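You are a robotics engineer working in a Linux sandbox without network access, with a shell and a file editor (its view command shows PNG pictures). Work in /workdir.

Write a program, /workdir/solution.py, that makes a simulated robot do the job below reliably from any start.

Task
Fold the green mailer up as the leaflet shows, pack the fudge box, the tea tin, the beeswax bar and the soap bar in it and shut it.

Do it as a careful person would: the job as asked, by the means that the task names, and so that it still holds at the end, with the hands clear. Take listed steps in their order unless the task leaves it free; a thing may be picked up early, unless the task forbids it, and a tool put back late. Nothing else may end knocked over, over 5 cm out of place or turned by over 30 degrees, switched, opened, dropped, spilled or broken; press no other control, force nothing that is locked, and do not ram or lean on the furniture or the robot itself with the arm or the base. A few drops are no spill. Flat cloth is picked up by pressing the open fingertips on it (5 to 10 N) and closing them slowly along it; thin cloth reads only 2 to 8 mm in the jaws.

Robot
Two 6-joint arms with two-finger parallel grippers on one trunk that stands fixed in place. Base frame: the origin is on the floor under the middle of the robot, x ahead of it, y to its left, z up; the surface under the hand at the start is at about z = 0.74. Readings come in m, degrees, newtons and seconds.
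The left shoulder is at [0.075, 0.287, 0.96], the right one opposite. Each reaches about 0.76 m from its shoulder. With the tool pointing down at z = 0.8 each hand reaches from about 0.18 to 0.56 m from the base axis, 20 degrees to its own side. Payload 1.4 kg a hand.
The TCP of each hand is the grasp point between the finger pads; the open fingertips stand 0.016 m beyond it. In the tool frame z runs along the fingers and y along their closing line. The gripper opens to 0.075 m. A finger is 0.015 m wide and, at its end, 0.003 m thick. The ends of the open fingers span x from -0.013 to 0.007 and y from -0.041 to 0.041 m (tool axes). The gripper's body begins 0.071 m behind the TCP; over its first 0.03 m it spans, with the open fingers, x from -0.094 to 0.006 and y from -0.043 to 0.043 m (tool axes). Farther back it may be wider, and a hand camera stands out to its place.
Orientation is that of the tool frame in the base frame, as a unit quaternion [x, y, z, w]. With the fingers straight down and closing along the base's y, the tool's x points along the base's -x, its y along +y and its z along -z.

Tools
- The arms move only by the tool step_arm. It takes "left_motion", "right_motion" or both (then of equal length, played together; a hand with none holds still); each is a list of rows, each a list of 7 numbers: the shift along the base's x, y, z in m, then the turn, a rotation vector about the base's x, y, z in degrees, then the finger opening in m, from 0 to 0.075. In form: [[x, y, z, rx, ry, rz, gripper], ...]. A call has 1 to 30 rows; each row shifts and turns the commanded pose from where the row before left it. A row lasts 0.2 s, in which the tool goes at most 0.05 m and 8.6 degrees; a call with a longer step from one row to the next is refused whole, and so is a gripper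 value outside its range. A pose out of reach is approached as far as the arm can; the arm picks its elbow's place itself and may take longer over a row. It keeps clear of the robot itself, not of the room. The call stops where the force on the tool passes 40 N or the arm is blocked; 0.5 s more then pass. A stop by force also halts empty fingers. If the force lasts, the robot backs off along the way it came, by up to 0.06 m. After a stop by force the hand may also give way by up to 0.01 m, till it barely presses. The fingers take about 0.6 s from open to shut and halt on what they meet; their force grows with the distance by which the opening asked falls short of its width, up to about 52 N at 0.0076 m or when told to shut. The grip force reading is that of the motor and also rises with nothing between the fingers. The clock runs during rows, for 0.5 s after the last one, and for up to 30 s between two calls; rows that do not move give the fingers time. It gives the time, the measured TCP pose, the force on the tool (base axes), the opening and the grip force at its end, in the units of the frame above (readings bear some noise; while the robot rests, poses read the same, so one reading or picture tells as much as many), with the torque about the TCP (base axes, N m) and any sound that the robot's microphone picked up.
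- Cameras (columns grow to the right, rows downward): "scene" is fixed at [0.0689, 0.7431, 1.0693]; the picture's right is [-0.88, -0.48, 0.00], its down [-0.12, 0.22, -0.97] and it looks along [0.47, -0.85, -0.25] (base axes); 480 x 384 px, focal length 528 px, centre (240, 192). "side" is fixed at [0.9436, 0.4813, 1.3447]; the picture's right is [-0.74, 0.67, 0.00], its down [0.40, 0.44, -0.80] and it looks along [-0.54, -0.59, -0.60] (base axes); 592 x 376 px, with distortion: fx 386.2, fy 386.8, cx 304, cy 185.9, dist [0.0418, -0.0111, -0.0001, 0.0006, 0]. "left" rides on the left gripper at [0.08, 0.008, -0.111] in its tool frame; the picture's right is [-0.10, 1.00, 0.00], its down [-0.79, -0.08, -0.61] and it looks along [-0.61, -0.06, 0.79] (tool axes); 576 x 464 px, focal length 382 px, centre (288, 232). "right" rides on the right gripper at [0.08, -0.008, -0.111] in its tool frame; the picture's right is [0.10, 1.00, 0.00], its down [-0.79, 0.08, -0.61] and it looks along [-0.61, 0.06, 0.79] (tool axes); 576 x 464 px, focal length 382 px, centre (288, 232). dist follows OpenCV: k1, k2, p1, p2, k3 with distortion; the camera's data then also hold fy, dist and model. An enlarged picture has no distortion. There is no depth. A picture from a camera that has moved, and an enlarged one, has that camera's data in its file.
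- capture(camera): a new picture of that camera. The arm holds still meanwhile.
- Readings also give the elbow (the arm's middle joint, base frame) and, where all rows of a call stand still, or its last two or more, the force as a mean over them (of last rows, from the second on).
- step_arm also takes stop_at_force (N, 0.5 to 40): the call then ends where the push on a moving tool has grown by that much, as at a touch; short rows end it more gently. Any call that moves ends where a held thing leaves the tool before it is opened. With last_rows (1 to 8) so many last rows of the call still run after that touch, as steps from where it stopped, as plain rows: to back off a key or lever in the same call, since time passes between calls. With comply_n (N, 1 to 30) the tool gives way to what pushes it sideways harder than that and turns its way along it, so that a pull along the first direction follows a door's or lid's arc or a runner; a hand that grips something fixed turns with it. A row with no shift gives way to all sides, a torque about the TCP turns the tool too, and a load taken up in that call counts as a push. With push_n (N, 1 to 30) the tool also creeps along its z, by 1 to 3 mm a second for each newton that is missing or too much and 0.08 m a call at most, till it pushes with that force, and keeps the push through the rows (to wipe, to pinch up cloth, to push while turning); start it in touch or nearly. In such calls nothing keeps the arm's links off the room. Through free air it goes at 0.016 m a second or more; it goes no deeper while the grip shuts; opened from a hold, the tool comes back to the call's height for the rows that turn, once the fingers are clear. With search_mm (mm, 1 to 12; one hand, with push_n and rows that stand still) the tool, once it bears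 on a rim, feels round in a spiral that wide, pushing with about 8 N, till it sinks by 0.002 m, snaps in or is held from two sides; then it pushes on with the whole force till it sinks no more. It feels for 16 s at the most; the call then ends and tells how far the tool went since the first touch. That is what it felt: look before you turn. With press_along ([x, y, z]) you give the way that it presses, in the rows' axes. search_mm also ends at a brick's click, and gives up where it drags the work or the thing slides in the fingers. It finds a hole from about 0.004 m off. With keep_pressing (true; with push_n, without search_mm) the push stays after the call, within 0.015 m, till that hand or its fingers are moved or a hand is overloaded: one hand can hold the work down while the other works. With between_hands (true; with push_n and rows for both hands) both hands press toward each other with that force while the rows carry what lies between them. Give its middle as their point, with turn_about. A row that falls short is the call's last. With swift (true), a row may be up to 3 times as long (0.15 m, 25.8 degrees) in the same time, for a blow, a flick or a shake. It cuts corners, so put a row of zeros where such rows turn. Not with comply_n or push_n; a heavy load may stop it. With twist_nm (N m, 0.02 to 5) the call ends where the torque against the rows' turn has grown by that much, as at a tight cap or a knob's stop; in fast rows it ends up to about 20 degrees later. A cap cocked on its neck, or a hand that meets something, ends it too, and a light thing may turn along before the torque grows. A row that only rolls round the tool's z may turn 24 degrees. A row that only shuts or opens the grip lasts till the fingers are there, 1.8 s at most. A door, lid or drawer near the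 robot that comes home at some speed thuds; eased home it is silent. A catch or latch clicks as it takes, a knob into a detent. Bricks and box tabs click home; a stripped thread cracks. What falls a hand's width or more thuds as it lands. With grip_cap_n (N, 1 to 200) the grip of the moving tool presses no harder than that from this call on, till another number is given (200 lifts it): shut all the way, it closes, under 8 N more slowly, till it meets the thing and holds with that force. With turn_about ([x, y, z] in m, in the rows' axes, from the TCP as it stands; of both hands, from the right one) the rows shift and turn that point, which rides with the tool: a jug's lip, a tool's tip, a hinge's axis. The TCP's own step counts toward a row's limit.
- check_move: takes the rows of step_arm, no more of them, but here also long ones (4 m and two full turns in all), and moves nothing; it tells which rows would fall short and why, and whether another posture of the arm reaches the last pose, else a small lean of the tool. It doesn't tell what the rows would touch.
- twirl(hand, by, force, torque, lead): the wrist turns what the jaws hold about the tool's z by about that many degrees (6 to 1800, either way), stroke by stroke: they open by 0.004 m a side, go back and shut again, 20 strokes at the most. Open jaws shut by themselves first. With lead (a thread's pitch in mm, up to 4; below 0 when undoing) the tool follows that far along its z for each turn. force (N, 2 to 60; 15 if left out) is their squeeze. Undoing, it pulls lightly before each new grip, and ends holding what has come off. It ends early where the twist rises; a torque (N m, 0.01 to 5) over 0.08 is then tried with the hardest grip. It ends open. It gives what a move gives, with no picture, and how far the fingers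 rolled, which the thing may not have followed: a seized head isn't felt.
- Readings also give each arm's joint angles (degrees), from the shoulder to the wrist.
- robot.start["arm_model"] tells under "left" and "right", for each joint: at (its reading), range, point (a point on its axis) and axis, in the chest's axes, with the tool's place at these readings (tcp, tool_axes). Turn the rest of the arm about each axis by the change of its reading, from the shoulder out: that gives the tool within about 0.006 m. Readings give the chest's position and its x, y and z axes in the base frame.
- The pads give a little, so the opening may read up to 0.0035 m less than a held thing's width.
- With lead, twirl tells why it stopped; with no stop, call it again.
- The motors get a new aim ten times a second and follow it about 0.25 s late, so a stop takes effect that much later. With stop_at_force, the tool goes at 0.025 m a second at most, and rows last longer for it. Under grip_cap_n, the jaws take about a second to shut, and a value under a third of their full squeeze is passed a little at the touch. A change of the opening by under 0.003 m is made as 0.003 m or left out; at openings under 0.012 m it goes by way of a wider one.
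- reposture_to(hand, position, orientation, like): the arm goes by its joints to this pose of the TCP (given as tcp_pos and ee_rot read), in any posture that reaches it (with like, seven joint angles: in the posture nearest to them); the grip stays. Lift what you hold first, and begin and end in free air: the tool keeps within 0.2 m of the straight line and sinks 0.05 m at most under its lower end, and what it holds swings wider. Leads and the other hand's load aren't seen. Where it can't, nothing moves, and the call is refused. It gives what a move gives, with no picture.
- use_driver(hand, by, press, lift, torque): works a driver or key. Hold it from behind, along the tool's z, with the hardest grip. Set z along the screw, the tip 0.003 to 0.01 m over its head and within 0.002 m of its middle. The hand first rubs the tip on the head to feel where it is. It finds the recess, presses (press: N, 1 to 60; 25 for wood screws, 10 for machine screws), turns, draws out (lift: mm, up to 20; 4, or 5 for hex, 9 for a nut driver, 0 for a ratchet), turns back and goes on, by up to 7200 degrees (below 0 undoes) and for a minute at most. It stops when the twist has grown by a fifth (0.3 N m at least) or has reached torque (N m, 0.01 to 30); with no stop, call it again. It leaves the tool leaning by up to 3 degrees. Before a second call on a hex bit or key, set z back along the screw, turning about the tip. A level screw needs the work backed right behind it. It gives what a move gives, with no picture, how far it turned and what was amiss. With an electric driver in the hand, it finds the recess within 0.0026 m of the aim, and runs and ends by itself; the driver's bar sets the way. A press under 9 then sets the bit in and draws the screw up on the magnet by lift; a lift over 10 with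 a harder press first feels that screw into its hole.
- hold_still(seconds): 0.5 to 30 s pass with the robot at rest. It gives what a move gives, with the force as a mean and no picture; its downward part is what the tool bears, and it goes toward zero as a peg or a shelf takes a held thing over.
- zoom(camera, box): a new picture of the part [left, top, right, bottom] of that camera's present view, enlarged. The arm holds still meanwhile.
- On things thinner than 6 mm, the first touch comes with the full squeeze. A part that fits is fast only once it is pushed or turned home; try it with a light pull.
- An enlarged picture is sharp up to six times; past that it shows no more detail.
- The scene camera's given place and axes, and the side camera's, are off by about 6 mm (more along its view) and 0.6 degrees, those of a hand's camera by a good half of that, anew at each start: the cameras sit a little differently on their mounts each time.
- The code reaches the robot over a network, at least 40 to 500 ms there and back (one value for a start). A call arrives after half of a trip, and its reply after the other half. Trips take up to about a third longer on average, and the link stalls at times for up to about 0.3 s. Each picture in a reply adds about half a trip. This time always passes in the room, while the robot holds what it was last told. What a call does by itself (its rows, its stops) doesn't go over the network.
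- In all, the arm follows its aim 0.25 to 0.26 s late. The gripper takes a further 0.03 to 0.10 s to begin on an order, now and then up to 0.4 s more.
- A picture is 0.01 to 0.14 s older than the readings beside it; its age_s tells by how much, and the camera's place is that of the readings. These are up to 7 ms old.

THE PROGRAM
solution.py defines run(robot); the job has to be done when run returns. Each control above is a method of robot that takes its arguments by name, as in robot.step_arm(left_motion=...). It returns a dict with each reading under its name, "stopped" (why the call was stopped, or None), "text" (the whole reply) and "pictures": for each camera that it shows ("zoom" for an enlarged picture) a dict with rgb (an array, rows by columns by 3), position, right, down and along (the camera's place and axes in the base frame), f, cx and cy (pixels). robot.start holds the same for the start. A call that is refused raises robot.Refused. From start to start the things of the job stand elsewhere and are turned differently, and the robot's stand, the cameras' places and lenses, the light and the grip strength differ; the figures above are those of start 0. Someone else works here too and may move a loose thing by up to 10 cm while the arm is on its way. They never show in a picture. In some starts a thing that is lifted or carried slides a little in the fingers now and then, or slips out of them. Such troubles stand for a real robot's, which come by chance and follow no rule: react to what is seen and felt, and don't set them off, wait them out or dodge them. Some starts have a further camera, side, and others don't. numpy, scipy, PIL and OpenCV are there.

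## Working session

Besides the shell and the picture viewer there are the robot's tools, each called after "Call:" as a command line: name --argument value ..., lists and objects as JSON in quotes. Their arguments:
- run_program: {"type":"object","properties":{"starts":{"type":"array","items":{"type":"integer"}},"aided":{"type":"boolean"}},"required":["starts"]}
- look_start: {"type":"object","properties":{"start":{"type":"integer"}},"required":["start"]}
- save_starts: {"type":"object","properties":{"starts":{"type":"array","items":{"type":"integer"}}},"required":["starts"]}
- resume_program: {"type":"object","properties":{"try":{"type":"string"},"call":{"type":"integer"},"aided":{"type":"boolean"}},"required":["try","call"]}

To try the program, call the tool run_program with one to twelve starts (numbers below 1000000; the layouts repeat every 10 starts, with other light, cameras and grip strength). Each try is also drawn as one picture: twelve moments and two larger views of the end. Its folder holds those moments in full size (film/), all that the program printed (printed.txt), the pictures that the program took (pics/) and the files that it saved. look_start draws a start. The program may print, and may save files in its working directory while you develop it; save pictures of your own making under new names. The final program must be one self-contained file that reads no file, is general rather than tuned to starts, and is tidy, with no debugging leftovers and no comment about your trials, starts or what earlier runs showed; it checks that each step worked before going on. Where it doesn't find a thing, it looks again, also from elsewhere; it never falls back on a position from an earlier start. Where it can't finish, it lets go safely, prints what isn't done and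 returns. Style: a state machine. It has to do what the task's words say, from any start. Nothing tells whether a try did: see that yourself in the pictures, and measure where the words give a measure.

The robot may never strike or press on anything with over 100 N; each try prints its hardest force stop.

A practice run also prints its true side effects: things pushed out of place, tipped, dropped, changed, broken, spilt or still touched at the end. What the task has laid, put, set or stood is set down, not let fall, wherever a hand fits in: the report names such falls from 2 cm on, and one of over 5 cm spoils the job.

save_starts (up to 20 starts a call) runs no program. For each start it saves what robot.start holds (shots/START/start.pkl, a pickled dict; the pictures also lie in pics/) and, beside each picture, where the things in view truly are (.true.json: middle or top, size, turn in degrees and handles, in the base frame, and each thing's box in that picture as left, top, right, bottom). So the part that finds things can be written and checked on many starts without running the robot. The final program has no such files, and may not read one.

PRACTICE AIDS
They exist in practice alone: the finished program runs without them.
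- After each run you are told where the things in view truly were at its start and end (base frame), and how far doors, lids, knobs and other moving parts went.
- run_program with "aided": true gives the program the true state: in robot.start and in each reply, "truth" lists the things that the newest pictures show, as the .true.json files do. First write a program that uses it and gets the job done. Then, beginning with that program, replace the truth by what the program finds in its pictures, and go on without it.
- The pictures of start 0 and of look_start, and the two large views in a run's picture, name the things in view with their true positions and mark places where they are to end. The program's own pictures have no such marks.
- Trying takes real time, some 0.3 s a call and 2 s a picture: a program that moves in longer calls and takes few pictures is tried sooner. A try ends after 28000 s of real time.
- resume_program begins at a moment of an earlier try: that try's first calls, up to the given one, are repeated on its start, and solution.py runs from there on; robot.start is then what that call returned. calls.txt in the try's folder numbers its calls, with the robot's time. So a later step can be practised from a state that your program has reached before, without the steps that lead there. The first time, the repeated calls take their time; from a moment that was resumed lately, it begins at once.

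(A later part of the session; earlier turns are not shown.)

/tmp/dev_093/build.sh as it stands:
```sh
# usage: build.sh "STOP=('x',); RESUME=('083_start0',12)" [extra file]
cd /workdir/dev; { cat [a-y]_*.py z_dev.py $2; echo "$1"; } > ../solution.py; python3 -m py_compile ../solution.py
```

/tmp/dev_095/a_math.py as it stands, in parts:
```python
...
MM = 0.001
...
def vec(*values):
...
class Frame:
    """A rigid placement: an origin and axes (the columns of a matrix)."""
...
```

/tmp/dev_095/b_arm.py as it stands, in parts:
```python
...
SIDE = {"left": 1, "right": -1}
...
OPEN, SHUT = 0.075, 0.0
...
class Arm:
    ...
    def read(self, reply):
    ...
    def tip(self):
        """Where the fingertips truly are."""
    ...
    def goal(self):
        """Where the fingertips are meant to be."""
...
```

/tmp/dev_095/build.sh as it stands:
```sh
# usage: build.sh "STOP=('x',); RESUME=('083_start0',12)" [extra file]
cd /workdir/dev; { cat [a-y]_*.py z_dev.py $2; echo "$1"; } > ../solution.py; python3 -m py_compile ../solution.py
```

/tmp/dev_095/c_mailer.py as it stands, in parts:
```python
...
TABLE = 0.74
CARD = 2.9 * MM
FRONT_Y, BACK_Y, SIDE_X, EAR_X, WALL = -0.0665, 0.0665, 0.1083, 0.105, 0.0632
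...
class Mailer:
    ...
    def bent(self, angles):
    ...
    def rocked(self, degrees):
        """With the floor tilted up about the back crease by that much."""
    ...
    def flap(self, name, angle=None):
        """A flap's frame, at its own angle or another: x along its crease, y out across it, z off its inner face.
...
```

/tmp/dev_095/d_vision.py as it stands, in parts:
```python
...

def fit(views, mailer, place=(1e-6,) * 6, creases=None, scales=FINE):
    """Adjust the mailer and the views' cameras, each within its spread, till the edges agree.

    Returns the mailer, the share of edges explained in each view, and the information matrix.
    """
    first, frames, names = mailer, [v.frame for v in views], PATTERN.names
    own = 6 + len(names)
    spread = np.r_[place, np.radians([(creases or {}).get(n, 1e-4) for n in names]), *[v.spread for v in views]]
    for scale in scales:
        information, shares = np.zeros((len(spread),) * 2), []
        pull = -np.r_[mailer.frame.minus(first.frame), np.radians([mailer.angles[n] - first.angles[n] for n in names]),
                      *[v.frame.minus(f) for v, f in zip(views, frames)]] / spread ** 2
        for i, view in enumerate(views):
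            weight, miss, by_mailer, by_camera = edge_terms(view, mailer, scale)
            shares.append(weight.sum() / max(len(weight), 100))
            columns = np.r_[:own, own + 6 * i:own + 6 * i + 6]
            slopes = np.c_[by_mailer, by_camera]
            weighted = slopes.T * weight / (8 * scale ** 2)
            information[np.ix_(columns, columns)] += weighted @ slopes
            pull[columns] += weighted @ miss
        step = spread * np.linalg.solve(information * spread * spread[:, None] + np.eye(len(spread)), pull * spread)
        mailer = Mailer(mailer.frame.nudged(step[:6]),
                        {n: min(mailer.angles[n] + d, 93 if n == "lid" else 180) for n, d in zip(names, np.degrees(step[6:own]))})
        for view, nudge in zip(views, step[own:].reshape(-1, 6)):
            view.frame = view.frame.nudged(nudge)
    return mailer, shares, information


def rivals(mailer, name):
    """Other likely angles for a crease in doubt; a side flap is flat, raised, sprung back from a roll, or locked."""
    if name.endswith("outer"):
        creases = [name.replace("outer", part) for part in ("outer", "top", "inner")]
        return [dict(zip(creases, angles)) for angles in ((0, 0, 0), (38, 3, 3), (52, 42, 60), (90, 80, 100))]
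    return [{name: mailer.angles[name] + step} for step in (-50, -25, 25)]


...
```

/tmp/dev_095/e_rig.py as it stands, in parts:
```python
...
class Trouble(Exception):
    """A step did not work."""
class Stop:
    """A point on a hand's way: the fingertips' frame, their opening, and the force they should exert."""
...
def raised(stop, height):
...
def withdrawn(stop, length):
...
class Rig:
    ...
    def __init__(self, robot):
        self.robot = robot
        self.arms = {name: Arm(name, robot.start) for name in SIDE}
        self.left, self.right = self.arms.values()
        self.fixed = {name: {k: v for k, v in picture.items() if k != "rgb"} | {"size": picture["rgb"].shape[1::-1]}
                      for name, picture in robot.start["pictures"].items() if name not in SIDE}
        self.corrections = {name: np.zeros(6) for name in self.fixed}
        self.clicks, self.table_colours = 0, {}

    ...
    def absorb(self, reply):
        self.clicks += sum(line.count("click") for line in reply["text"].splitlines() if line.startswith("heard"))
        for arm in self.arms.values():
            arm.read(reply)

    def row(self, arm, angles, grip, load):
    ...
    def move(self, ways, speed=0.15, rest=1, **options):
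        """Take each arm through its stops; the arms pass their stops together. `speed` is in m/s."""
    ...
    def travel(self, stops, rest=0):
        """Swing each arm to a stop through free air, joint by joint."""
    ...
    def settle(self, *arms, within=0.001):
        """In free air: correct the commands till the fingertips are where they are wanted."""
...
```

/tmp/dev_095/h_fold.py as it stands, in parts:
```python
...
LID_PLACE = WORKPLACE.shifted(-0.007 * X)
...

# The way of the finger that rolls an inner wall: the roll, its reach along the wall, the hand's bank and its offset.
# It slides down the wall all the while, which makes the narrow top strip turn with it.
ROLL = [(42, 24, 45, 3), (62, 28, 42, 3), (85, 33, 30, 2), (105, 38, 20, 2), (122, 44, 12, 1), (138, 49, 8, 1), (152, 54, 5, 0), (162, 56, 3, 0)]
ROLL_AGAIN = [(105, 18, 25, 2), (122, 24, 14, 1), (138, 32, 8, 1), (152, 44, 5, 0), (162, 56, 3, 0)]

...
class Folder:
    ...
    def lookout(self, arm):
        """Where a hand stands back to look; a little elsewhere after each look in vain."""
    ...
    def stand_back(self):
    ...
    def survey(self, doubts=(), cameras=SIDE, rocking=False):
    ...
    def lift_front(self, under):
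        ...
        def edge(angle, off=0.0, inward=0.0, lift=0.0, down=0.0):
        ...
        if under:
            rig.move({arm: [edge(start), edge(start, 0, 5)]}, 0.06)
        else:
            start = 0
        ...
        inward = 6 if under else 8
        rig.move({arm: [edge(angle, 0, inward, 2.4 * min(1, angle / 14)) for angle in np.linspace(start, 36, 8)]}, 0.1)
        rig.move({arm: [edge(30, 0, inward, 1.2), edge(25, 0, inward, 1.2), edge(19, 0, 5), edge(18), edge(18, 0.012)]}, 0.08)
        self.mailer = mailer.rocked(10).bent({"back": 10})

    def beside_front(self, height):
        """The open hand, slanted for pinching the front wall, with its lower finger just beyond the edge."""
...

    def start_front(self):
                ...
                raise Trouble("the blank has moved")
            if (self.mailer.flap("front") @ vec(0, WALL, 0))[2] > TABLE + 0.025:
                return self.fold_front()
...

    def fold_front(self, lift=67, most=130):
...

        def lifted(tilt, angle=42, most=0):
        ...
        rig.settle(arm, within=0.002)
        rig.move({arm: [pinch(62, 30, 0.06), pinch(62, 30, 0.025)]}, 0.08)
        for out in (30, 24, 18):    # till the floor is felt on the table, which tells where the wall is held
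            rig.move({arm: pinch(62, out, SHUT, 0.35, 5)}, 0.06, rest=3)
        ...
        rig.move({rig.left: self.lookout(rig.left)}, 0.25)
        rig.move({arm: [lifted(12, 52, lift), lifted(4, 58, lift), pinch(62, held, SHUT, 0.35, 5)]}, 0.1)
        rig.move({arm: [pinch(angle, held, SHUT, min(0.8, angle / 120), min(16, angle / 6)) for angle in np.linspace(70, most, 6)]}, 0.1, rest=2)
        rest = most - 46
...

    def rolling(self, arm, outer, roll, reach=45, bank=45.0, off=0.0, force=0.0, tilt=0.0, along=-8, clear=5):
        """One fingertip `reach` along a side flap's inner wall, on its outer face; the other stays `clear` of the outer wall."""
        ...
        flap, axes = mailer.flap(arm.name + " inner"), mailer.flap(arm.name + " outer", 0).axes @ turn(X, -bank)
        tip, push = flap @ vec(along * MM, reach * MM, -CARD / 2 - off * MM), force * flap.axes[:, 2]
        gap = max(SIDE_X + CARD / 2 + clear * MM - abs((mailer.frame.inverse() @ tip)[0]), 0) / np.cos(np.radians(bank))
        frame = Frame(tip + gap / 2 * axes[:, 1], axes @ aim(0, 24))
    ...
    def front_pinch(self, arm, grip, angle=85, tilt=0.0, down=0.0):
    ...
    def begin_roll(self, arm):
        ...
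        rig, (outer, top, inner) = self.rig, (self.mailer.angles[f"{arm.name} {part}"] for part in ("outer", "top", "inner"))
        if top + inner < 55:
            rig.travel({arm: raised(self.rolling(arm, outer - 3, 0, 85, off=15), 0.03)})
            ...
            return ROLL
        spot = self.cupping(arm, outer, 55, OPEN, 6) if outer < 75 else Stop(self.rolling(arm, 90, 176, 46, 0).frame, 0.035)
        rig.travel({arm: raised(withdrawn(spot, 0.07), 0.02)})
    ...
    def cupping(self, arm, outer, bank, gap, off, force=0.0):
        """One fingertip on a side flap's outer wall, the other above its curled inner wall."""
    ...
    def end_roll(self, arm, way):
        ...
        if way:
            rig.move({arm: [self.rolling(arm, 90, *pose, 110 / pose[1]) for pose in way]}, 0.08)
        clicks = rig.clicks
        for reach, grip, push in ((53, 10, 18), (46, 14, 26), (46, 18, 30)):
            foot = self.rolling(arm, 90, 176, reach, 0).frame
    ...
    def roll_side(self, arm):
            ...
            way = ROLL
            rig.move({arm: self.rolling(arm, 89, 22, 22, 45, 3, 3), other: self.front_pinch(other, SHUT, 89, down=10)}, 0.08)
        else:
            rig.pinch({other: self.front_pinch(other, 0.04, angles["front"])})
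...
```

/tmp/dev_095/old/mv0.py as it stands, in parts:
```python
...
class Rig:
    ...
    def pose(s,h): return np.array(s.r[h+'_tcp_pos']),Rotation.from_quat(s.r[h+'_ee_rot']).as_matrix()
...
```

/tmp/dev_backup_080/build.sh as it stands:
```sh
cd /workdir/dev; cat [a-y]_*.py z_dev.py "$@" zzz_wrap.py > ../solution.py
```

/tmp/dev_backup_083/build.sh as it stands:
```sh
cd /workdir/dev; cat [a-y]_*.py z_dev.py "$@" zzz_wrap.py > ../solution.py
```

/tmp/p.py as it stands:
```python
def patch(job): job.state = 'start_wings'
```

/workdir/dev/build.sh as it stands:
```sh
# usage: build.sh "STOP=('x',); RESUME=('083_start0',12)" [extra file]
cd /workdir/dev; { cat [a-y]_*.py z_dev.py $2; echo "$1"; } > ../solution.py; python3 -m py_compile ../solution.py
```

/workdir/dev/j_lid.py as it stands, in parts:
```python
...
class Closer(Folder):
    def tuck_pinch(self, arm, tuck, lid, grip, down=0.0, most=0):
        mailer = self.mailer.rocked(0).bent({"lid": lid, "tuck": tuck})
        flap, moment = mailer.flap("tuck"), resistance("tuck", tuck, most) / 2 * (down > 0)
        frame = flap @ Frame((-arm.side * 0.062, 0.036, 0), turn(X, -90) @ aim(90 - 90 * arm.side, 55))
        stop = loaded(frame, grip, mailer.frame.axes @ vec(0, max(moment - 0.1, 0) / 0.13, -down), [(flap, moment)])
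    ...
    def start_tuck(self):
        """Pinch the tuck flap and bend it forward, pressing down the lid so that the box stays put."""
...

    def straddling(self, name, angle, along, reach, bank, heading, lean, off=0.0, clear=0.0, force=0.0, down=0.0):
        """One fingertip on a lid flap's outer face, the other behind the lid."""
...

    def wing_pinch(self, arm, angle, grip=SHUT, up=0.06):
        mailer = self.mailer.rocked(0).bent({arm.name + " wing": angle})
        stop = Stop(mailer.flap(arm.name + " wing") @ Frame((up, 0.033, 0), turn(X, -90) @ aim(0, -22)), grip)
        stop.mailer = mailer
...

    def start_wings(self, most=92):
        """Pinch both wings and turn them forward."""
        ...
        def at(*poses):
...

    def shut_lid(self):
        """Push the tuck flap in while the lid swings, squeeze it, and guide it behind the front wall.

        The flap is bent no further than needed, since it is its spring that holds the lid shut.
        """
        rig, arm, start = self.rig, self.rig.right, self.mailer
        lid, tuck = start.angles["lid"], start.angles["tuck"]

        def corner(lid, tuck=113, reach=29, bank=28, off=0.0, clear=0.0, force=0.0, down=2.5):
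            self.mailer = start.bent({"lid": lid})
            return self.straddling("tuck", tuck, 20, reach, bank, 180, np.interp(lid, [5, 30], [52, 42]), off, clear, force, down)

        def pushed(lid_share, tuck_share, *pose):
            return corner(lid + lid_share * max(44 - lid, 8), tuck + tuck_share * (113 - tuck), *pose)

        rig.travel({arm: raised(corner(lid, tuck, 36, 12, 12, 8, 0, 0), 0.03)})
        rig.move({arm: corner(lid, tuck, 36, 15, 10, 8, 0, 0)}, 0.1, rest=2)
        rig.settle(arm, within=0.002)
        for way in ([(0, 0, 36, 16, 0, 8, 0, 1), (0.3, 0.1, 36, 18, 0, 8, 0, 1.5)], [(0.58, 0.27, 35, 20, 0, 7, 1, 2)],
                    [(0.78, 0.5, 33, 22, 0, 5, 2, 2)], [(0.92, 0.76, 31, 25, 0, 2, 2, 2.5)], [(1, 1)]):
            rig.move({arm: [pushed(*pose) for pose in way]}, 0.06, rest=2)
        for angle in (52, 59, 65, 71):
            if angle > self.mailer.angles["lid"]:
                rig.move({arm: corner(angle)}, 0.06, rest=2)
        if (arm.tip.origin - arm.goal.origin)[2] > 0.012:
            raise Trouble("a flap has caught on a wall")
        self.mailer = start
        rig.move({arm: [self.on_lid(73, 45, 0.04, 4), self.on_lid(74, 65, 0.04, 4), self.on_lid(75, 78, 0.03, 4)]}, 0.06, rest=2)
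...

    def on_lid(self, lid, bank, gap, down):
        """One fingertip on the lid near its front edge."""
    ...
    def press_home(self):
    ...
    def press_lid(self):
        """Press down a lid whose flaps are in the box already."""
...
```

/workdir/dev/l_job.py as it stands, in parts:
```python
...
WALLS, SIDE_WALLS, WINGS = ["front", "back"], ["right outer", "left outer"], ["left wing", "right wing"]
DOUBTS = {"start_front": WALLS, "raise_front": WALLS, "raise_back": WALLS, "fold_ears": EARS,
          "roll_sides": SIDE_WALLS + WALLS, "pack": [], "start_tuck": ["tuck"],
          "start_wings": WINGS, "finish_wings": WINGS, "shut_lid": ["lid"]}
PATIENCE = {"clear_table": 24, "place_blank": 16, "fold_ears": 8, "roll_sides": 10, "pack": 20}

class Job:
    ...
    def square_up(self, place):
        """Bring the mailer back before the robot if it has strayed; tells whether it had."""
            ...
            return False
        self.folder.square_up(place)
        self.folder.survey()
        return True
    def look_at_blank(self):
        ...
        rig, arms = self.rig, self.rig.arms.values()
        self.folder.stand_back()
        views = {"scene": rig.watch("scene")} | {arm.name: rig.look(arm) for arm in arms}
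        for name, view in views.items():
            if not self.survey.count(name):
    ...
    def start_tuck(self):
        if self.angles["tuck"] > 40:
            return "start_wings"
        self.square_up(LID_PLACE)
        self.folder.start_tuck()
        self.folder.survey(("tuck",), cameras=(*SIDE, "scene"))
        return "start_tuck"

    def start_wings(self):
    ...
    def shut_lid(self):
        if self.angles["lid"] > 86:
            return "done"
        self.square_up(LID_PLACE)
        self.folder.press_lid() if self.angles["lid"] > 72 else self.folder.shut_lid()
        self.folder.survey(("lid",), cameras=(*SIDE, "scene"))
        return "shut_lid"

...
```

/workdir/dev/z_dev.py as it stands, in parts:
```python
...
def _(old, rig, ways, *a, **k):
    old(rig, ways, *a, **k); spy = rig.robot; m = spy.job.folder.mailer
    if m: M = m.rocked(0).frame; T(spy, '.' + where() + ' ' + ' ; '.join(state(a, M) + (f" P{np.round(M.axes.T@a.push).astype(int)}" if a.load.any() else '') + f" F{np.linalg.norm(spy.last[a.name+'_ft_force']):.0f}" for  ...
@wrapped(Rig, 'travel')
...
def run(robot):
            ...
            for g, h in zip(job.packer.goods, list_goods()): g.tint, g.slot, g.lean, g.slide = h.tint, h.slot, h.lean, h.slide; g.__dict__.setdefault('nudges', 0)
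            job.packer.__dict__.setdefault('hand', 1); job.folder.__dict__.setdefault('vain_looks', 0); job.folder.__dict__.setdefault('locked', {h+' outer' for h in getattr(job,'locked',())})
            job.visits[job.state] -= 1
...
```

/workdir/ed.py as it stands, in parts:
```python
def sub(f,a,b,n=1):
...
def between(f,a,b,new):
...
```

```bash
cd /workdir; cp -r dev /tmp/dev_096; python3 - <<'E'
from ed import *
old=open('/tmp/dev_095/j_lid.py').read()
ft=old[old.index('    def finish_tuck'):old.index('    def start_wings')]
ft=ft.replace('def finish_tuck(self, most):','def finish_tuck(self, most):').replace('push the tuck flap down and squeeze it nearly flat, so that it springs back to square."""','push the tuck flap down and squeeze it, so that it springs back to short of square.\n\n        It is bent no further than that, since it is its spring that holds the lid shut.\n        """')
ft=ft.replace('''(at(100, 44, 20, 0, 3, 0, 5), 1), (at(115, 44, 20, 0, 1, 0, 5), 0), (at(130, 44, 18, 0, 0, 0, 4), 0),
                           (at(most, 45, 8, 0, 0, 0, 2), 0)):''','''(at(100, 44, 20, 0, 3, 0, 5), 1), (at(115, 44, 20, 0, 1, 0, 5), 0), (at(most, 44, 18, 0, 0, 0, 4), 0)):''')
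ft=ft.replace('[at(125, 44, 18, 0, 2), at(100, 42, 20, 0, 6), at(85, 42, 20, 8, 8)]','[at(105, 44, 20, 0, 3), at(85, 42, 20, 0, 6), at(72, 42, 20, 8, 8)]').replace('raised(at(85, 42, 12, 12, 8), 0.035)','raised(at(72, 42, 12, 12, 8), 0.035)')
sub('j_lid.py','    def start_wings(',ft+'    def start_wings(')
between('j_lid.py','    def shut_lid(self):','    def on_lid(','''    def shut_lid(self):
        """Hold the lid by its corner with the tuck flap squeezed in, swing it into the box and press it home."""
        rig, arm, start = self.rig, self.rig.right, self.mailer
        lid, tuck = start.angles["lid"], start.angles["tuck"]

        def corner(lid, tuck=113, bank=28, off=0.0, clear=0.0, down=2.5):
            self.mailer = start.bent({"lid": lid})
            return self.straddling("tuck", tuck, 20, 29, bank, 180, np.interp(lid, [5, 30], [52, 42]), off, clear, 0, down)

        rig.travel({arm: raised(corner(lid, tuck, 12, 12, 8, 0), 0.03)})
        rig.move({arm: corner(lid, tuck, 18, 10, 8, 0)}, 0.1, rest=2)
        rig.settle(arm, within=0.002)
        rig.move({arm: [corner(lid, tuck, 20, 0, 6, 0), corner(lid + 2, max(tuck, 88), 21, 0, 3, 3.5)]}, 0.05, rest=2)
        rig.move({arm: [corner(lid + 3, 106, 22, 0, 1, 4), corner(lid + 6, 113, 24)]}, 0.05, rest=2)
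        slips = rig.slips
        for angles in ((20, 30), (40, 50), (58,), (65,), (71,)):
            if angles[0] > lid + 6:
                rig.move({arm: [corner(angle) for angle in angles]}, 0.06, rest=2)
            if rig.slips > slips and angles[0] < 65:
                raise Trouble("the tuck flap has slipped from the fingers")
        if (arm.tip.origin - arm.goal.origin)[2] > 0.012:
            raise Trouble("a flap has caught on a wall")
        self.mailer = start
        rig.move({arm: [self.on_lid(73, 45, 0.04, 4), self.on_lid(74, 65, 0.04, 4), self.on_lid(75, 78, 0.03, 4)]}, 0.06, rest=2)
        self.press_home()

''')
sub('e_rig.py','self.clicks, self.table_colours = 0, {}','self.clicks, self.slips, self.table_colours = 0, 0, {}')
sub('e_rig.py','''                for arm in self.arms.values():
                    arm.sent = arm.reading
''','''                self.slips += 1
                for arm in self.arms.values():
                    arm.sent = arm.reading
''')
sub('z_dev.py',"job.packer.__dict__.setdefault('hand', 1);","job.rig.__dict__.setdefault('slips', 0); job.packer.__dict__.setdefault('hand', 1);")
sub('z_dev.py','''f" F{np.linalg.norm(spy.last[a.name+'_ft_force']):.0f}"''','''f" F{np.linalg.norm(spy.last[a.name+'_ft_force']):.0f}/{spy.last[a.name+'_gripper_force']:.0f}"''')
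# job
sub('l_job.py','''"start_tuck": ["tuck"],
          "start_wings": WINGS, "finish_wings": WINGS, "shut_lid": ["lid"]}''','''"start_tuck": ["tuck"], "finish_tuck": ["tuck"],
          "start_wings": WINGS, "finish_wings": WINGS, "shut_lid": ["lid", "tuck"]}''')
sub('l_job.py','"place_blank": 16','"place_blank": 26')
sub('l_job.py','''            return "start_wings"
        self.square_up(LID_PLACE)
        self.folder.start_tuck()
        self.folder.survey(("tuck",), cameras=(*SIDE, "scene"))
        return "start_tuck"
''','''            return "finish_tuck"
        self.square_up(LID_PLACE)
        self.folder.start_tuck()
        self.folder.survey(("tuck",), cameras=(*SIDE, "scene"))
        return "start_tuck"

    def finish_tuck(self):
        if self.angles["tuck"] > 61:
            return "start_wings"
        self.square_up(LID_PLACE)
        self.folder.finish_tuck(120 + 5 * self.visits["finish_tuck"])
        self.folder.survey(("tuck",), cameras=(*SIDE, "scene"))
        return "finish_tuck"
''')
sub('l_job.py','''        if self.angles["lid"] > 86:
            return "done"
        self.square_up(LID_PLACE)
        self.folder.press_lid() if self.angles["lid"] > 72 else self.folder.shut_lid()
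        self.folder.survey(("lid",), cameras=(*SIDE, "scene"))
''','''        if self.angles["lid"] > 85:
            return "done"
        if self.angles["lid"] > 63:
            self.folder.press_lid()
        else:
            if self.angles["lid"] < 25:
                self.square_up(LID_PLACE)
            self.folder.shut_lid()
        self.folder.survey(("lid", "tuck"), cameras=(*SIDE, "scene"))
''')
sub('l_job.py','''        self.folder.square_up(place)
''','''        self.folder.stand_back()
        self.folder.square_up(place)
''')
# vision
sub('d_vision.py','''min(mailer.angles[n] + d, 93 if n == "lid" else 180)''','''min(mailer.angles[n] + d, STOPS.get(n, 125))''')
sub('d_vision.py','''def fit(views''','''STOPS = {"lid": 93, "left outer": 93, "right outer": 93, "front": 102, "back": 102}    # no crease rests beyond these


def fit(views''')
sub('d_vision.py','(38, 3, 3), (52, 42, 60)','(38, 3, 3), (45, 50, 8), (52, 42, 60)')
# roll
between('h_fold.py','# The way of the finger that rolls','ROLL_AGAIN','''# The way of the finger that rolls an inner wall: the roll, its reach along the wall, the hand's bank and its offset.
# Toward the end it slides down the wall, which makes the narrow top strip turn with it.
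ROLL = [(85, 36, 30, 2), (100, 31, 22, 2), (112, 29, 16, 2), (125, 34, 12, 1), (138, 42, 8, 1), (152, 51, 5, 0), (162, 56, 3, 0)]
''')
sub('h_fold.py','''force=0.0, tilt=0.0, along=-8, clear=5):''','''force=0.0, drag=0.0, tilt=0.0, along=-8, clear=5):''')
sub('h_fold.py','''-CARD / 2 - off * MM), force * flap.axes[:, 2]
        gap = max(SIDE_X''','''-CARD / 2 - off * MM), flap.axes @ vec(0, drag, force)
        gap = max(SIDE_X''')
between('h_fold.py','        if top + inner < 55:','        spot = self.cupping(','''        if top + inner < 85:
            roll = max(top + inner - 8, 0)
            rig.travel({arm: raised(self.rolling(arm, outer - 3, roll, 85, off=15), 0.03)})
            rig.move({arm: [self.rolling(arm, outer - 3, roll, reach, off=14) for reach in (80, 38)]}, 0.1, rest=2)
            rig.move({arm: [self.rolling(arm, max(angle, outer), roll + more * (1 - roll / 100), 38, 45, 3, force)
                            for angle, more, force in ((50, 10, 0.7), (70, 16, 1), (88, 22, 1.2), (90, 42, 1.4), (90, 60, 1.7))]}, 0.08)
            return [pose for pose in ROLL if pose[0] > 65 + 0.4 * roll]
''')
sub('h_fold.py','''            rig.move({arm: [self.rolling(arm, 90, *pose, 110 / pose[1]) for pose in way]}, 0.08)
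        clicks = rig.clicks
''','''            rig.move({arm: [self.rolling(arm, 90, *pose, 0.9 * pose[0] / pose[1], 2.5 * (pose[0] > 120)) for pose in way]}, 0.08)
            if np.linalg.norm(arm.tip.origin - arm.goal.origin) > 0.025:
                raise Trouble("the inner wall has not rolled in")
        clicks = rig.clicks
''')
sub('h_fold.py','''            rig.move({arm: self.rolling(arm, 89, 22, 22, 45, 3, 3), other: self.front_pinch(other, SHUT, 89, down=10)}, 0.08)
''','''            rig.move({arm: [self.rolling(arm, 90, roll, 38, 45, 3, force) for roll, force in ((42, 1.4), (60, 1.7))],
                      other: [self.front_pinch(other, SHUT, 89, down=10)] * 2}, 0.08)
''')
# front
sub('h_fold.py','np.linspace(start, 36, 8)','np.linspace(start, 41, 9)')
sub('h_fold.py','[edge(30, 0, inward, 1.2), edge(25, 0, inward, 1.2), edge(19, 0, 5), edge(18), edge(18, 0.012)]','[edge(34, 0, inward, 1.2), edge(28, 0, inward, 1.2), edge(22, 0, 5), edge(21), edge(21, 0.012)]')
sub('h_fold.py','self.mailer = mailer.rocked(10).bent({"back": 10})','self.mailer = mailer.rocked(12).bent({"back": 12})')
sub('h_fold.py','''        mailer = self.mailer.rocked(0)

        def pinch(angle, out, grip''','''        mailer, first = self.mailer.rocked(0), np.interp(self.edge_height(), [0.025, 0.04], [39, 30])

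        def pinch(angle, out, grip''')
sub('h_fold.py','''[pinch(62, 30, 0.06), pinch(62, 30, 0.025)]}, 0.08)
        for out in (30, 24, 18): ''','''[pinch(62, first, 0.06), pinch(62, first, 0.025)]}, 0.08)
        for out in np.arange(first, 15, -6): ''')
sub('h_fold.py','''            if (self.mailer.flap("front") @ vec(0, WALL, 0))[2] > TABLE + 0.025:''','''            if self.edge_height() > 0.025:''')
sub('h_fold.py','''    def beside_front(self''','''    def edge_height(self):
        return (self.mailer.flap("front") @ vec(0, WALL, 0))[2] - TABLE

    def beside_front(self''')
sub('h_fold.py','''        rig.move({arm: [lifted(12, 52, lift), lifted(4, 58, lift), pinch(62, held, SHUT, 0.35, 5)]}, 0.1)
''','''        rig.move({arm: lifted(10, 53, lift)}, 0.1, rest=0)
        rig.move({arm: [lifted(4, 58, lift), pinch(62, held, SHUT, 0.35, 5)]}, 0.04)
''')
E
grep -n "tilt=" dev/h_fold.py | head; cd dev; sh build.sh "RESUME=('095_start47',694); TRIES=3"
```

```text
324:    def rolling(self, arm, outer, roll, reach=45, bank=45.0, off=0.0, force=0.0, drag=0.0, tilt=0.0, along=-8, clear=5):
335:    def front_pinch(self, arm, grip, angle=85, tilt=0.0, down=0.0):
340:    def raise_side(self, arm, tilt=25):
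344:        def under(reach, off, outer=0, tilt=tilt, along=-25):
345:            return self.rolling(arm, outer, outer, reach, off=off, tilt=tilt, along=along)
347:        def held(angle=85, tilt=0.0, down=0.0):
```

Call:
resume_program --try "095_start47" --call 694 --aided true

```text
start 47: the program ran to its end; ended at 1415 s after 90 calls; force stops 0; side effects: gift mailer flap is still touched; picture: runs/097_start47/film.png
truly, at the start (base frame, m): green mailer middle [0.447, 0.058, 0.741], turned -152.0 degrees; fudge box middle [0.37, 0.423, 0.749], turned -87.0 degrees; green mailer inside top [0.449, 0.055, 0.743], turned -152.0 degrees; tea tin middle [0.438, 0.31, 0.749], turned 106.0 degrees; beeswax bar middle [0.401, -0.364, 0.748], turned -67.0 degrees; soap bar middle [0.297, -0.304, 0.749], turned -134.0 degrees; green mailer right back ear middle [0.375, -0.091, 0.741], turned to 0.0 degrees (shut 90.0, open 0.0); green mailer right inner wall middle [0.264, -0.041, 0.741], turned to 0.0 degrees (shut 90.0, open 0.0); green mailer right wall top middle [0.294, -0.025, 0.741], turned to 0.0 degrees (shut 90.0, open 0.0); green mailer right outer wall middle [0.324, -0.008, 0.741], turned to 0.0 degrees (shut 90.0, open 0.0); green mailer right lid wing middle [0.435, -0.171, 0.741], turned to 0.0 degrees (shut 90.0, open 0.0); green mailer right front ear middle [0.283, 0.079, 0.741], turned to -0.0 degrees (shut 90.0, open 0.0); green mailer back wall middle [0.494, -0.028, 0.741], turned to -0.0 degrees (shut 90.0, open 0.0); green mailer front wall middle [0.401, 0.144, 0.741], turned to 0.0 degrees (shut 90.0, open 0.0); green mailer lid middle [0.54, -0.113, 0.741], turned to 0.0 degrees (shut 90.0, open 0.0);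 green mailer tuck flap middle [0.585, -0.194, 0.741], turned to -0.0 degrees (shut 90.0, open 0.0)
truly, at the end (base frame, m): green mailer middle [0.302, -0.001, 0.741], turned -109.0 degrees; fudge box middle [0.321, 0.055, 0.752], turned 164.0 degrees; tea tin middle [0.293, 0.001, 0.752], turned 161.0 degrees; beeswax bar middle [0.344, -0.02, 0.751], turned 71.0 degrees; soap bar middle [0.291, -0.066, 0.752], turned 161.0 degrees; green mailer tuck flap middle [0.234, 0.023, 0.821], turned to 78.2 degrees (shut 90.0, open 0.0); green mailer lid middle [0.306, -0.002, 0.825], turned to 70.8 degrees (shut 90.0, open 0.0); green mailer front wall middle [0.239, 0.021, 0.773], turned to 89.9 degrees (shut 90.0, open 0.0); green mailer right lid wing middle [0.266, -0.091, 0.803], turned to 88.6 degrees (shut 90.0, open 0.0); green mailer right wall top middle [0.268, -0.1, 0.805], turned to 81.6 degrees (shut 90.0, open 0.0); green mailer right inner wall middle [0.269, -0.097, 0.774], turned to 97.7 degrees (shut 90.0, open 0.0); green mailer left lid wing middle [0.329, 0.093, 0.803], turned to 88.6 degrees (shut 90.0, open 0.0); green mailer back wall middle [0.365, -0.022, 0.773], turned to 91.0 degrees (shut 90.0, open 0.0); green mailer left wall top middle [0.337, 0.099, 0.805], turned to 80.8 degrees (shut 90.0, open 0.0); green mailer left inner wall middle [0.335, 0.095, 0.775], turned to 98.5 degrees (shut 90.0, open 0.0); green mailer left outer wall middle [0.338, 0.102, 0.773], turned to 89.6 degrees (shut 90.0, open 0.0)
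truly, parts that move: green mailer right back ear turns from 90 (shut) to 0 (open) degrees: 0 at the start, 0 to 89.6 on the way, 89.6 at the end; green mailer right inner wall turns from 90 (shut) to 0 (open) degrees: 0 at the start, 0 to 97.7 on the way, 97.7 at the end; green mailer right wall top turns from 90 (shut) to 0 (open) degrees: 0 at the start, 0 to 81.6 on the way, 81.6 at the end; green mailer right outer wall turns from 90 (shut) to 0 (open) degrees: 0 at the start, 0 to 89.6 on the way, 89.6 at the end; green mailer right lid wing turns from 90 (shut) to 0 (open) degrees: 0 at the start, -1.5 to 159.3 on the way, 88.6 at the end; green mailer right front ear turns from 90 (shut) to 0 (open) degrees: -0 at the start, -0 to 89.6 on the way, 89.6 at the end; green mailer back wall turns from 90 (shut) to 0 (open) degrees: -0 at the start, -0 to 91.2 on the way, 91 at the end; green mailer front wall turns from 90 (shut) to 0 (open) degrees: 0 at the start, 0 to 89.9 on the way, 89.9 at the end
```

```bash
cd /workdir; ./lw 097 700 900 170 | grep -v "start_wings [lr]\|finish_wings [lr]\|pinch\|release"
```

```text
 [700] .finish_tuck l [-131. 70.6 155.9] m[-1 0 1] r0 g2.0 P[0 0 -2] F6/60 | 371 -4 741 -90.0 tuck=50
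 [701] .finish_tuck travel r | 371 -4 742 -90.0 tuck=50
 [702] .finish_tuck r [19.8 63.6 227.3] m[0 -1 0] r0 g33.1 F6/0 | 371 -4 741 -90.0 tuck=50
 [703] .finish_tuck r [19.5 63.5 215.9] m[-1 4 -2] r1 g44.1 P[0 0 0] F6/0 ; l [-131.7 70.5 155.5] m[-2 0 1] r0 g2.0 P[0 1 -2] F3/60 | 371 -4 741 -90.0 tuck=59
 [704] .finish_tuck r [19.7 60.2 203.1] m[0 5 0] r1 g52.6 P[-1 0 -3] F3/0 ; l [-131.1 70.4 155.5] m[-1 0 1] r0 g2.0 P[0 1 -2] F3/59 | 372 -4 741 -90.0 tuck=78
 [705] .finish_tuck r [21.6 54. 188.8] m[2 1 -2] r1 g55.8 P[-1 0 -4] F5/1 ; l [-130.8 74.5 155.6] m[-1 4 1] r2 g2.0 P[-1 1 -2] F1/60 | 376 -2 742 -92.0 tuck=96 Lwing=2 li
 [706] .finish_tuck r [21.7 52.9 179.9] m[2 2 0] r1 g51.9 P[-1 0 -5] F6/1 ; l [-130.6 74.8 156.1] m[0 5 1] r2 g2.0 P[-1 0 -2] F4/60 | 376 -2 742 -93.0 tuck=108 Lwing=2 li
 [707] .finish_tuck r [22.5 49.9 168.1] m[3 -2 -1] r1 g45.6 P[0 1 -5] F6/0 ; l [-130.6 74.9 156. ] m[0 5 1] r2 g2.0 P[-1 -1 -2] F4/59 | 376 -2 741 -92.0 tuck=122 Lwing=2
 [708] .finish_tuck r [22.8 51.7 162.9] m[3 -1 -1] r1 g40.6 P[-1 1 -4] F4/1 ; l [-130.6 74.6 156. ] m[0 4 1] r2 g2.0 P[-1 -1 -2] F2/60 | 375 -2 741 -93.0 tuck=132 Lwing=3
 [709] .finish_tuck r [18.4 56.6 210.4] m[-2 -1 2] r0 g49.5 F5/0 | 375 -2 741 -93.0 Lwing=3 tuck=71
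 [710] .finish_tuck r [20.7 61.1 250.2] m[1 3 0] r0 g46.8 F9/0 | 375 -2 741 -93.0 Lwing=3 tuck=71
 [714] .stand_back travel lr | 375 -2 741 -92.0
 see 379 3 -92 t0 err [4 5] -0 sh 0.55 tuck=74
== finish_tuck @717
== start_wings @717
 [732] .stand_back travel lr | 378 -2 741 -93.0 Rwing=46 Lwing=47
 see 383 3 -93 t0 err [5 5] 0 sh 0.56 tuck=74 Lwing=46 Rwing=45
== start_wings @734
== finish_wings @734
 [736] .finish_wings travel lr | 378 -2 741 -93.0 Rwing=46 Lwing=47
 [747] .stand_back travel lr | 376 -4 741 -94.0 Rwing=86 Lwing=83
 see 381 1 -94 t0 err [5 5] -0 sh 0.58 tuck=74 Lwing=81 Rwing=86
== finish_wings @749
== shut_lid @749
 [750] .shut_lid travel r | 376 -4 741 -94.0 tuck=71 Rwing=86 Lwing=83
 [751] .shut_lid r [19.1 59.3 210.7] m[-1 -1 3] r1 g34.7 F2/0 | 376 -4 741 -94.0 tuck=71 Rwing=86 Lwing=83
 [755] .shut_lid r [25.1 55.6 177.1] m[5 4 -13] r2 g34.7 P[0 -1 -1] F6/0 | 374 -5 741 -95.0 lid=12 tuck=72 Rwing=86 Lwing=83
 [756] .shut_lid r [27.6 48.5 166.3] m[8 6 -10] r2 g31.6 P[-1 -1 -1] F0/0 | 360 -4 741 -97.0 lid=8 tuck=71 Rwing=86 Lwing=83
 [757] JUMP green mailer 45 -9
 [757] .shut_lid r [28.1 -0.7 148.5] m[8 1 -6] r2 g31.6 P[-1 0 -2] F6/0 | 316 3 741 -106.0 lid=12 tuck=71 Rwing=86 Lwing=82
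 [758] .shut_lid r [23.9 -26.9 124.9] m[4 2 -1] r1 g31.6 P[-1 0 -3] F5/0 | 304 5 741 -111.0 lid=30 Rwing=86 tuck=71 Lwing=85
 [759] .shut_lid r [24.6 -32.4 110.2] m[5 4 -2] r1 g31.6 P[0 -1 -1] F5/0 | 303 5 741 -111.0 lid=42 Rwing=88 tuck=71 Lwing=88
 [760] .shut_lid r [21.7 -34.7 102.3] m[2 7 3] r1 g31.6 P[1 -2 -1] F5/0 | 303 5 741 -111.0 lid=52 Rwing=88 tuck=71 Lwing=88
 [761] .shut_lid r [19.7 -35.8 96.3] m[0 8 8] r2 g31.6 P[0 -2 -2] F7/0 | 303 5 741 -111.0 lid=62 Rwing=88 tuck=71 Lwing=88
 [762] .shut_lid r [22.3 -40.2 90.1] m[2 8 -2] r2 g28.9 P[1 -2 -2] F3/0 | 287 7 741 -113.0 lid=51 Rwing=88 tuck=71 Lwing=88
 [763] .press_home r [22.8 -38.7 83.5] m[3 3 0] r1 g14.0 P[-1 0 -6] F7/0 | 287 7 741 -113.0 lid=49 Rwing=88 tuck=71 Lwing=88
 [764] .press_home r [21.8 -38.2 80.4] m[2 5 6] r1 g14.0 P[-3 0 -11] F12/1 | 287 7 741 -113.0 lid=56 Rwing=88 Lwing=88 tuck=71
 [765] .press_home r [19.9 -40.4 73.8] m[0 3 8] r1 g14.4 P[-3 1 -17] F19/1 | 287 7 741 -113.0 lid=84 Rwing=89 Lwing=89
 [766] .press_home r [20.7 -42.8 72. ] m[1 1 6] r1 g14.4 P[-2 1 -22] F24/2 | 287 7 741 -113.0 lid=84 Rwing=89 Lwing=89
 [767] .press_home r [20.5 -39.9 77.9] m[1 3 5] r1 g14.0 F2/0 | 287 8 741 -113.0 lid=63 Rwing=88 Lwing=88
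 [768] .press_home r [20.9 -45.3 153. ] m[1 -2 0] r1 g14.0 F3/0 | 287 8 741 -113.0 lid=51 tuck=64 Rwing=88 Lwing=88
 [769] .stand_back travel lr | 287 8 741 -113.0 Lwing=88 Rwing=88 tuck=64
 see 365 -17 -109 t0 err [78 -25] 4 sh 0.09 lid=93(51) tuck=32(64) Lwing=81(88) Rwing=86
 see 291 8 -113 t0 err [4 0] -0 sh 0.54 lid=51 tuck=64 Lwing=88 Rwing=90
== shut_lid @774
 [775] .shut_lid travel r | 287 8 741 -113.0 tuck=64 lid=51 Rwing=88 Lwing=88
 [776] .shut_lid r [22.5 -57.8 145. ] m[3 -1 -4] r1 g32.8 F2/0 | 287 8 741 -113.0 tuck=64 lid=51 Rwing=88 Lwing=88
 [780] .shut_lid r [25.3 -53.3 116.4] m[5 -8 -10] r3 g35.9 P[0 1 -1] F3/0 | 291 3 741 -111.0 tuck=77 lid=62 Rwing=88 Lwing=88
 [781] .shut_lid r [26.9 -47. 102.8] m[7 -8 -9] r3 g32.0 P[-2 2 -3] F2/0 | 298 0 741 -109.0 tuck=78 lid=69 Rwing=88 Lwing=88
 [782] .shut_lid r [26.2 -46.2 100.5] m[6 -7 -9] r3 g32.0 P[-1 2 -2] F3/0 | 299 0 741 -109.0 tuck=77 lid=70 Rwing=88 Lwing=88
 [783] right hand out of reach, approached as far as the arm can: row 2 (row 2: the arm would meet the robot's body; short by 0.007 m and 3.0 degrees)
!! shut lid: the arm stopped short: out of reach
== shut_lid @783
 [784] right hand out of reach, approached as far as the arm can: row 1 (row 1: the arm would meet the robot's body; short by 0.004 m and 1.0 degrees)
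!! shut lid: the arm stopped short: out of reach
STOPPED at shut_lid
```

```bash
cd /workdir; python3 - <<'E'
from ed import *
between('j_lid.py','    def finish_tuck(','    def straddling' if False else '    def start_wings(','')
between('j_lid.py','    def shut_lid(self):','    def on_lid(','''    def corner(self, lid, tuck=120, bank=28, off=0.0, clear=0.0, down=2.5):
        """The fingers astride the crease between the lid and the tuck flap."""
        self.mailer = self.mailer.bent({"lid": lid})
        return self.straddling("tuck", tuck, 20, 30, bank, 180, np.interp(lid, [5, 30], [52, 42]), off, clear, 0, down)

    def squeeze_tuck(self):
        """Push the tuck flap down and squeeze it, while the other hand holds an upright lid by its wing.

        The flap is bent no further than needed, since it is its spring that keeps the lid shut.
        """
        rig, arm, other = self.rig, self.rig.right, self.rig.left
        lid, tuck, wing = (self.mailer.angles[name] for name in ("lid", "tuck", "left wing"))
        prop, more = self.wing_pinch(other, wing, 0.04), 0
        if lid < 25:
            rig.pinch({other: prop}, rise=0)
        rig.travel({arm: raised(self.corner(lid, tuck, 12, 14, 8, 0), 0.03)})
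        rig.move({arm: self.corner(lid, tuck, 15, 13, 8, 0)}, 0.1, rest=2)
        rig.settle(arm, within=0.002)
        rig.move({arm: self.corner(lid, tuck, 16, 0, 8, 0.5)}, 0.06)
        for angle, bank, clear, down in ((68, 18, 8, 3), (85, 20, 6, 5), (100, 22, 3, 6.5), (112, 24, 1, 7), (120, 26, 0, 6)):
            rig.move({arm: self.corner(lid, max(angle, tuck), bank, 0, clear, down + more)}, 0.06, rest=2)
            more += np.clip((arm.tip.origin - arm.goal.origin)[2] / 0.004, -2, 2)
        if lid < 25:
            rig.move({other: Stop(prop.frame, 0.018)}, rest=3)
            rig.move({other: withdrawn(Stop(prop.frame), 0.07)}, 0.12, rest=0)
            rig.travel({other: self.lookout(other)})

    def shut_lid(self):
        """Swing the lid by its squeezed corner till the flaps are in the box, and press it home."""
        rig, arm = self.rig, self.rig.right
        self.squeeze_tuck()
        slips = rig.slips
        for angles in ((8,), (20, 30), (40, 50), (58,), (65,), (71,)):
            if angles[0] > self.mailer.angles["lid"]:
                rig.move({arm: [self.corner(angle) for angle in angles]}, 0.06, rest=2)
            if rig.slips > slips and angles[0] < 65:
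                raise Trouble("the tuck flap has slipped from the fingers")
        if (arm.tip.origin - arm.goal.origin)[2] > 0.012:
            raise Trouble("a flap has caught on a wall")
        rig.move({arm: [self.on_lid(73, 45, 0.04, 4), self.on_lid(74, 65, 0.04, 4), self.on_lid(75, 78, 0.03, 4)]}, 0.06, rest=2)
        self.press_home()

''')
sub('j_lid.py','def wing_pinch(self, arm, angle, grip=SHUT, up=0.06):','def wing_pinch(self, arm, angle, grip=SHUT):')
sub('j_lid.py','Frame((up, 0.033, 0)','Frame((0.06, 0.033, 0)')
sub('l_job.py',' "finish_tuck": ["tuck"],','')
between('l_job.py','    def finish_tuck(','    def start_wings(','')
sub('l_job.py','return "finish_tuck"','return "start_wings"')
E
cd dev; sh build.sh "RESUME=('095_start47',694); TRIES=1" /tmp/p.py
```

```text
(no output)
```

Call:
resume_program --try "095_start47" --call 694 --aided true

```text
start 47: the program ran to its end; ended at 1284 s after 17 calls; force stops 0; side effects: none; picture: runs/098_start47/film.png
truly, at the start (base frame, m): green mailer middle [0.447, 0.058, 0.741], turned -152.0 degrees; fudge box middle [0.37, 0.423, 0.749], turned -87.0 degrees; green mailer inside top [0.449, 0.055, 0.743], turned -152.0 degrees; tea tin middle [0.438, 0.31, 0.749], turned 106.0 degrees; beeswax bar middle [0.401, -0.364, 0.748], turned -67.0 degrees; soap bar middle [0.297, -0.304, 0.749], turned -134.0 degrees; green mailer right back ear middle [0.375, -0.091, 0.741], turned to 0.0 degrees (shut 90.0, open 0.0); green mailer right inner wall middle [0.264, -0.041, 0.741], turned to 0.0 degrees (shut 90.0, open 0.0); green mailer right wall top middle [0.294, -0.025, 0.741], turned to 0.0 degrees (shut 90.0, open 0.0); green mailer right outer wall middle [0.324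, -0.008, 0.741], turned to 0.0 degrees (shut 90.0, open 0.0); green mailer right lid wing middle [0.435, -0.171, 0.741], turned to 0.0 degrees (shut 90.0, open 0.0); green mailer right front ear middle [0.283, 0.079, 0.741], turned to -0.0 degrees (shut 90.0, open 0.0); green mailer back wall middle [0.494, -0.028, 0.741], turned to -0.0 degrees (shut 90.0, open 0.0); green mailer front wall middle [0.401, 0.144, 0.741], turned to 0.0 degrees (shut 90.0, open 0.0); green mailer lid middle [0.54, -0.113, 0.741], turned to 0.0 degrees (shut 90.0, open 0.0); green mailer tuck flap middle [0.585, -0.194, 0.741], turned to -0.0 degrees (shut 90.0, open 0.0)
truly, at the end (base frame, m): green mailer middle [0.377, -0.003, 0.741], turned -91.0 degrees; fudge box middle [0.372, 0.052, 0.76], turned 179.0 degrees; green mailer inside top [0.381, -0.003, 0.743], turned -91.0 degrees; tea tin middle [0.366, -0.005, 0.752], turned 178.0 degrees; beeswax bar middle [0.421, -0.01, 0.751], turned 88.0 degrees; soap bar middle [0.374, -0.066, 0.76], turned 179.0 degrees; green mailer right lid wing middle [0.426, -0.118, 0.871], turned to 45.8 degrees (shut 90.0, open 0.0); green mailer left lid wing middle [0.431, 0.109, 0.871], turned to 47.0 degrees (shut 90.0, open 0.0); green mailer right wall top middle [0.374, -0.108, 0.805], turned to 81.6 degrees (shut 90.0, open 0.0); green mailer left wall top middle [0.379, 0.102, 0.805], turned to 80.8 degrees (shut 90.0, open 0.0); green mailer right front ear middle [0.337, -0.107, 0.772], turned to 89.6 degrees (shut 90.0, open 0.0); green mailer right outer wall middle [0.374, -0.111, 0.773], turned to 89.6 degrees (shut 90.0, open 0.0); green mailer left front ear middle [0.342, 0.103, 0.772], turned to 89.6 degrees (shut 90.0,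 open 0.0); green mailer right inner wall middle [0.374, -0.104, 0.774], turned to 97.7 degrees (shut 90.0, open 0.0); green mailer left outer wall middle [0.379, 0.105, 0.773], turned to 89.6 degrees (shut 90.0, open 0.0); green mailer left inner wall middle [0.379, 0.098, 0.775], turned to 98.5 degrees (shut 90.0, open 0.0)
truly, parts that move: green mailer right back ear turns from 90 (shut) to 0 (open) degrees: 0 at the start, 0 to 89.6 on the way, 89.6 at the end; green mailer right inner wall turns from 90 (shut) to 0 (open) degrees: 0 at the start, 0 to 97.7 on the way, 97.7 at the end; green mailer right wall top turns from 90 (shut) to 0 (open) degrees: 0 at the start, 0 to 81.6 on the way, 81.6 at the end; green mailer right outer wall turns from 90 (shut) to 0 (open) degrees: 0 at the start, 0 to 89.6 on the way, 89.6 at the end; green mailer right lid wing turns from 90 (shut) to 0 (open) degrees: 0 at the start, -1.5 to 90.6 on the way, 45.8 at the end; green mailer right front ear turns from 90 (shut) to 0 (open) degrees: -0 at the start, -0 to 89.6 on the way, 89.6 at the end; green mailer back wall turns from 90 (shut) to 0 (open) degrees: -0 at the start, -0 to -0 on the way, -0 at the end; green mailer front wall turns from 90 (shut) to 0 (open) degrees: 0 at the start, 0 to 0 on the way, 0 at the end
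```

```bash
cd /workdir; ./lw 098 724 900 170
```

```text
(no output)
```

```bash
cd /workdir/dev; sh build.sh "RESUME=('095_start47',694); TRIES=2" /tmp/p.py
```

```text
(no output)
```

Call:
resume_program --try "095_start47" --call 694 --aided true

```text
start 47: the program ran to its end; ended at 1405 s after 84 calls; force stops 0; side effects: none; picture: runs/099_start47/film.png
truly, at the start (base frame, m): green mailer middle [0.447, 0.058, 0.741], turned -152.0 degrees; fudge box middle [0.37, 0.423, 0.749], turned -87.0 degrees; green mailer inside top [0.449, 0.055, 0.743], turned -152.0 degrees; tea tin middle [0.438, 0.31, 0.749], turned 106.0 degrees; beeswax bar middle [0.401, -0.364, 0.748], turned -67.0 degrees; soap bar middle [0.297, -0.304, 0.749], turned -134.0 degrees; green mailer right back ear middle [0.375, -0.091, 0.741], turned to 0.0 degrees (shut 90.0, open 0.0); green mailer right inner wall middle [0.264, -0.041, 0.741], turned to 0.0 degrees (shut 90.0, open 0.0); green mailer right wall top middle [0.294, -0.025, 0.741], turned to 0.0 degrees (shut 90.0, open 0.0); green mailer right outer wall middle [0.324, -0.008, 0.741], turned to 0.0 degrees (shut 90.0, open 0.0); green mailer right lid wing middle [0.435, -0.171, 0.741], turned to 0.0 degrees (shut 90.0, open 0.0); green mailer right front ear middle [0.283, 0.079, 0.741], turned to -0.0 degrees (shut 90.0, open 0.0); green mailer back wall middle [0.494, -0.028, 0.741], turned to -0.0 degrees (shut 90.0, open 0.0); green mailer front wall middle [0.401, 0.144, 0.741], turned to 0.0 degrees (shut 90.0, open 0.0); green mailer lid middle [0.54, -0.113, 0.741], turned to 0.0 degrees (shut 90.0, open 0.0); green mailer tuck flap middle [0.585, -0.194, 0.741],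 turned to -0.0 degrees (shut 90.0, open 0.0)
truly, at the end (base frame, m): fudge box middle [0.364, 0.05, 0.752], turned -179.0 degrees; soap bar middle [0.368, -0.072, 0.752], turned 175.0 degrees; green mailer right wall top middle [0.366, -0.113, 0.805], turned to 81.6 degrees (shut 90.0, open 0.0); green mailer left wall top middle [0.371, 0.098, 0.805], turned to 80.8 degrees (shut 90.0, open 0.0); green mailer right outer wall middle [0.366, -0.116, 0.773], turned to 89.6 degrees (shut 90.0, open 0.0); green mailer right lid wing middle [0.366, -0.105, 0.779], turned to 89.1 degrees (shut 90.0, open 0.0); green mailer right inner wall middle [0.366, -0.109, 0.774], turned to 97.7 degrees (shut 90.0, open 0.0); green mailer left outer wall middle [0.371, 0.101, 0.773], turned to 89.6 degrees (shut 90.0, open 0.0); green mailer left lid wing middle [0.37, 0.09, 0.779], turned to 89.1 degrees (shut 90.0, open 0.0); green mailer left inner wall middle [0.371, 0.094, 0.775], turned to 98.5 degrees (shut 90.0, open 0.0); green mailer lid middle [0.369, -0.008, 0.802], turned to 90.9 degrees (shut 90.0, open 0.0); green mailer front wall middle [0.302, -0.006, 0.773], turned to 89.2 degrees (shut 90.0, open 0.0); green mailer tuck flap middle [0.305, -0.006, 0.772], turned to 88.7 degrees (shut 90.0, open 0.0); green mailer back wall middle [0.434, -0.009, 0.773], turned to 91.1 degrees (shut 90.0, open 0.0)
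truly, parts that move: green mailer right back ear turns from 90 (shut) to 0 (open) degrees: 0 at the start, 0 to 89.6 on the way, 89.6 at the end; green mailer right inner wall turns from 90 (shut) to 0 (open) degrees: 0 at the start, 0 to 97.7 on the way, 97.7 at the end; green mailer right wall top turns from 90 (shut) to 0 (open) degrees: 0 at the start, 0 to 81.6 on the way, 81.6 at the end; green mailer right outer wall turns from 90 (shut) to 0 (open) degrees: 0 at the start, 0 to 89.6 on the way, 89.6 at the end; green mailer right lid wing turns from 90 (shut) to 0 (open) degrees: 0 at the start, -1.2 to 158.5 on the way, 89.1 at the end; green mailer right front ear turns from 90 (shut) to 0 (open) degrees: -0 at the start, -0 to 89.6 on the way, 89.6 at the end; green mailer back wall turns from 90 (shut) to 0 (open) degrees: -0 at the start, -0 to 91.2 on the way, 91.1 at the end; green mailer front wall turns from 90 (shut) to 0 (open) degrees: 0 at the start, 0 to 89.8 on the way, 89.2 at the end
```

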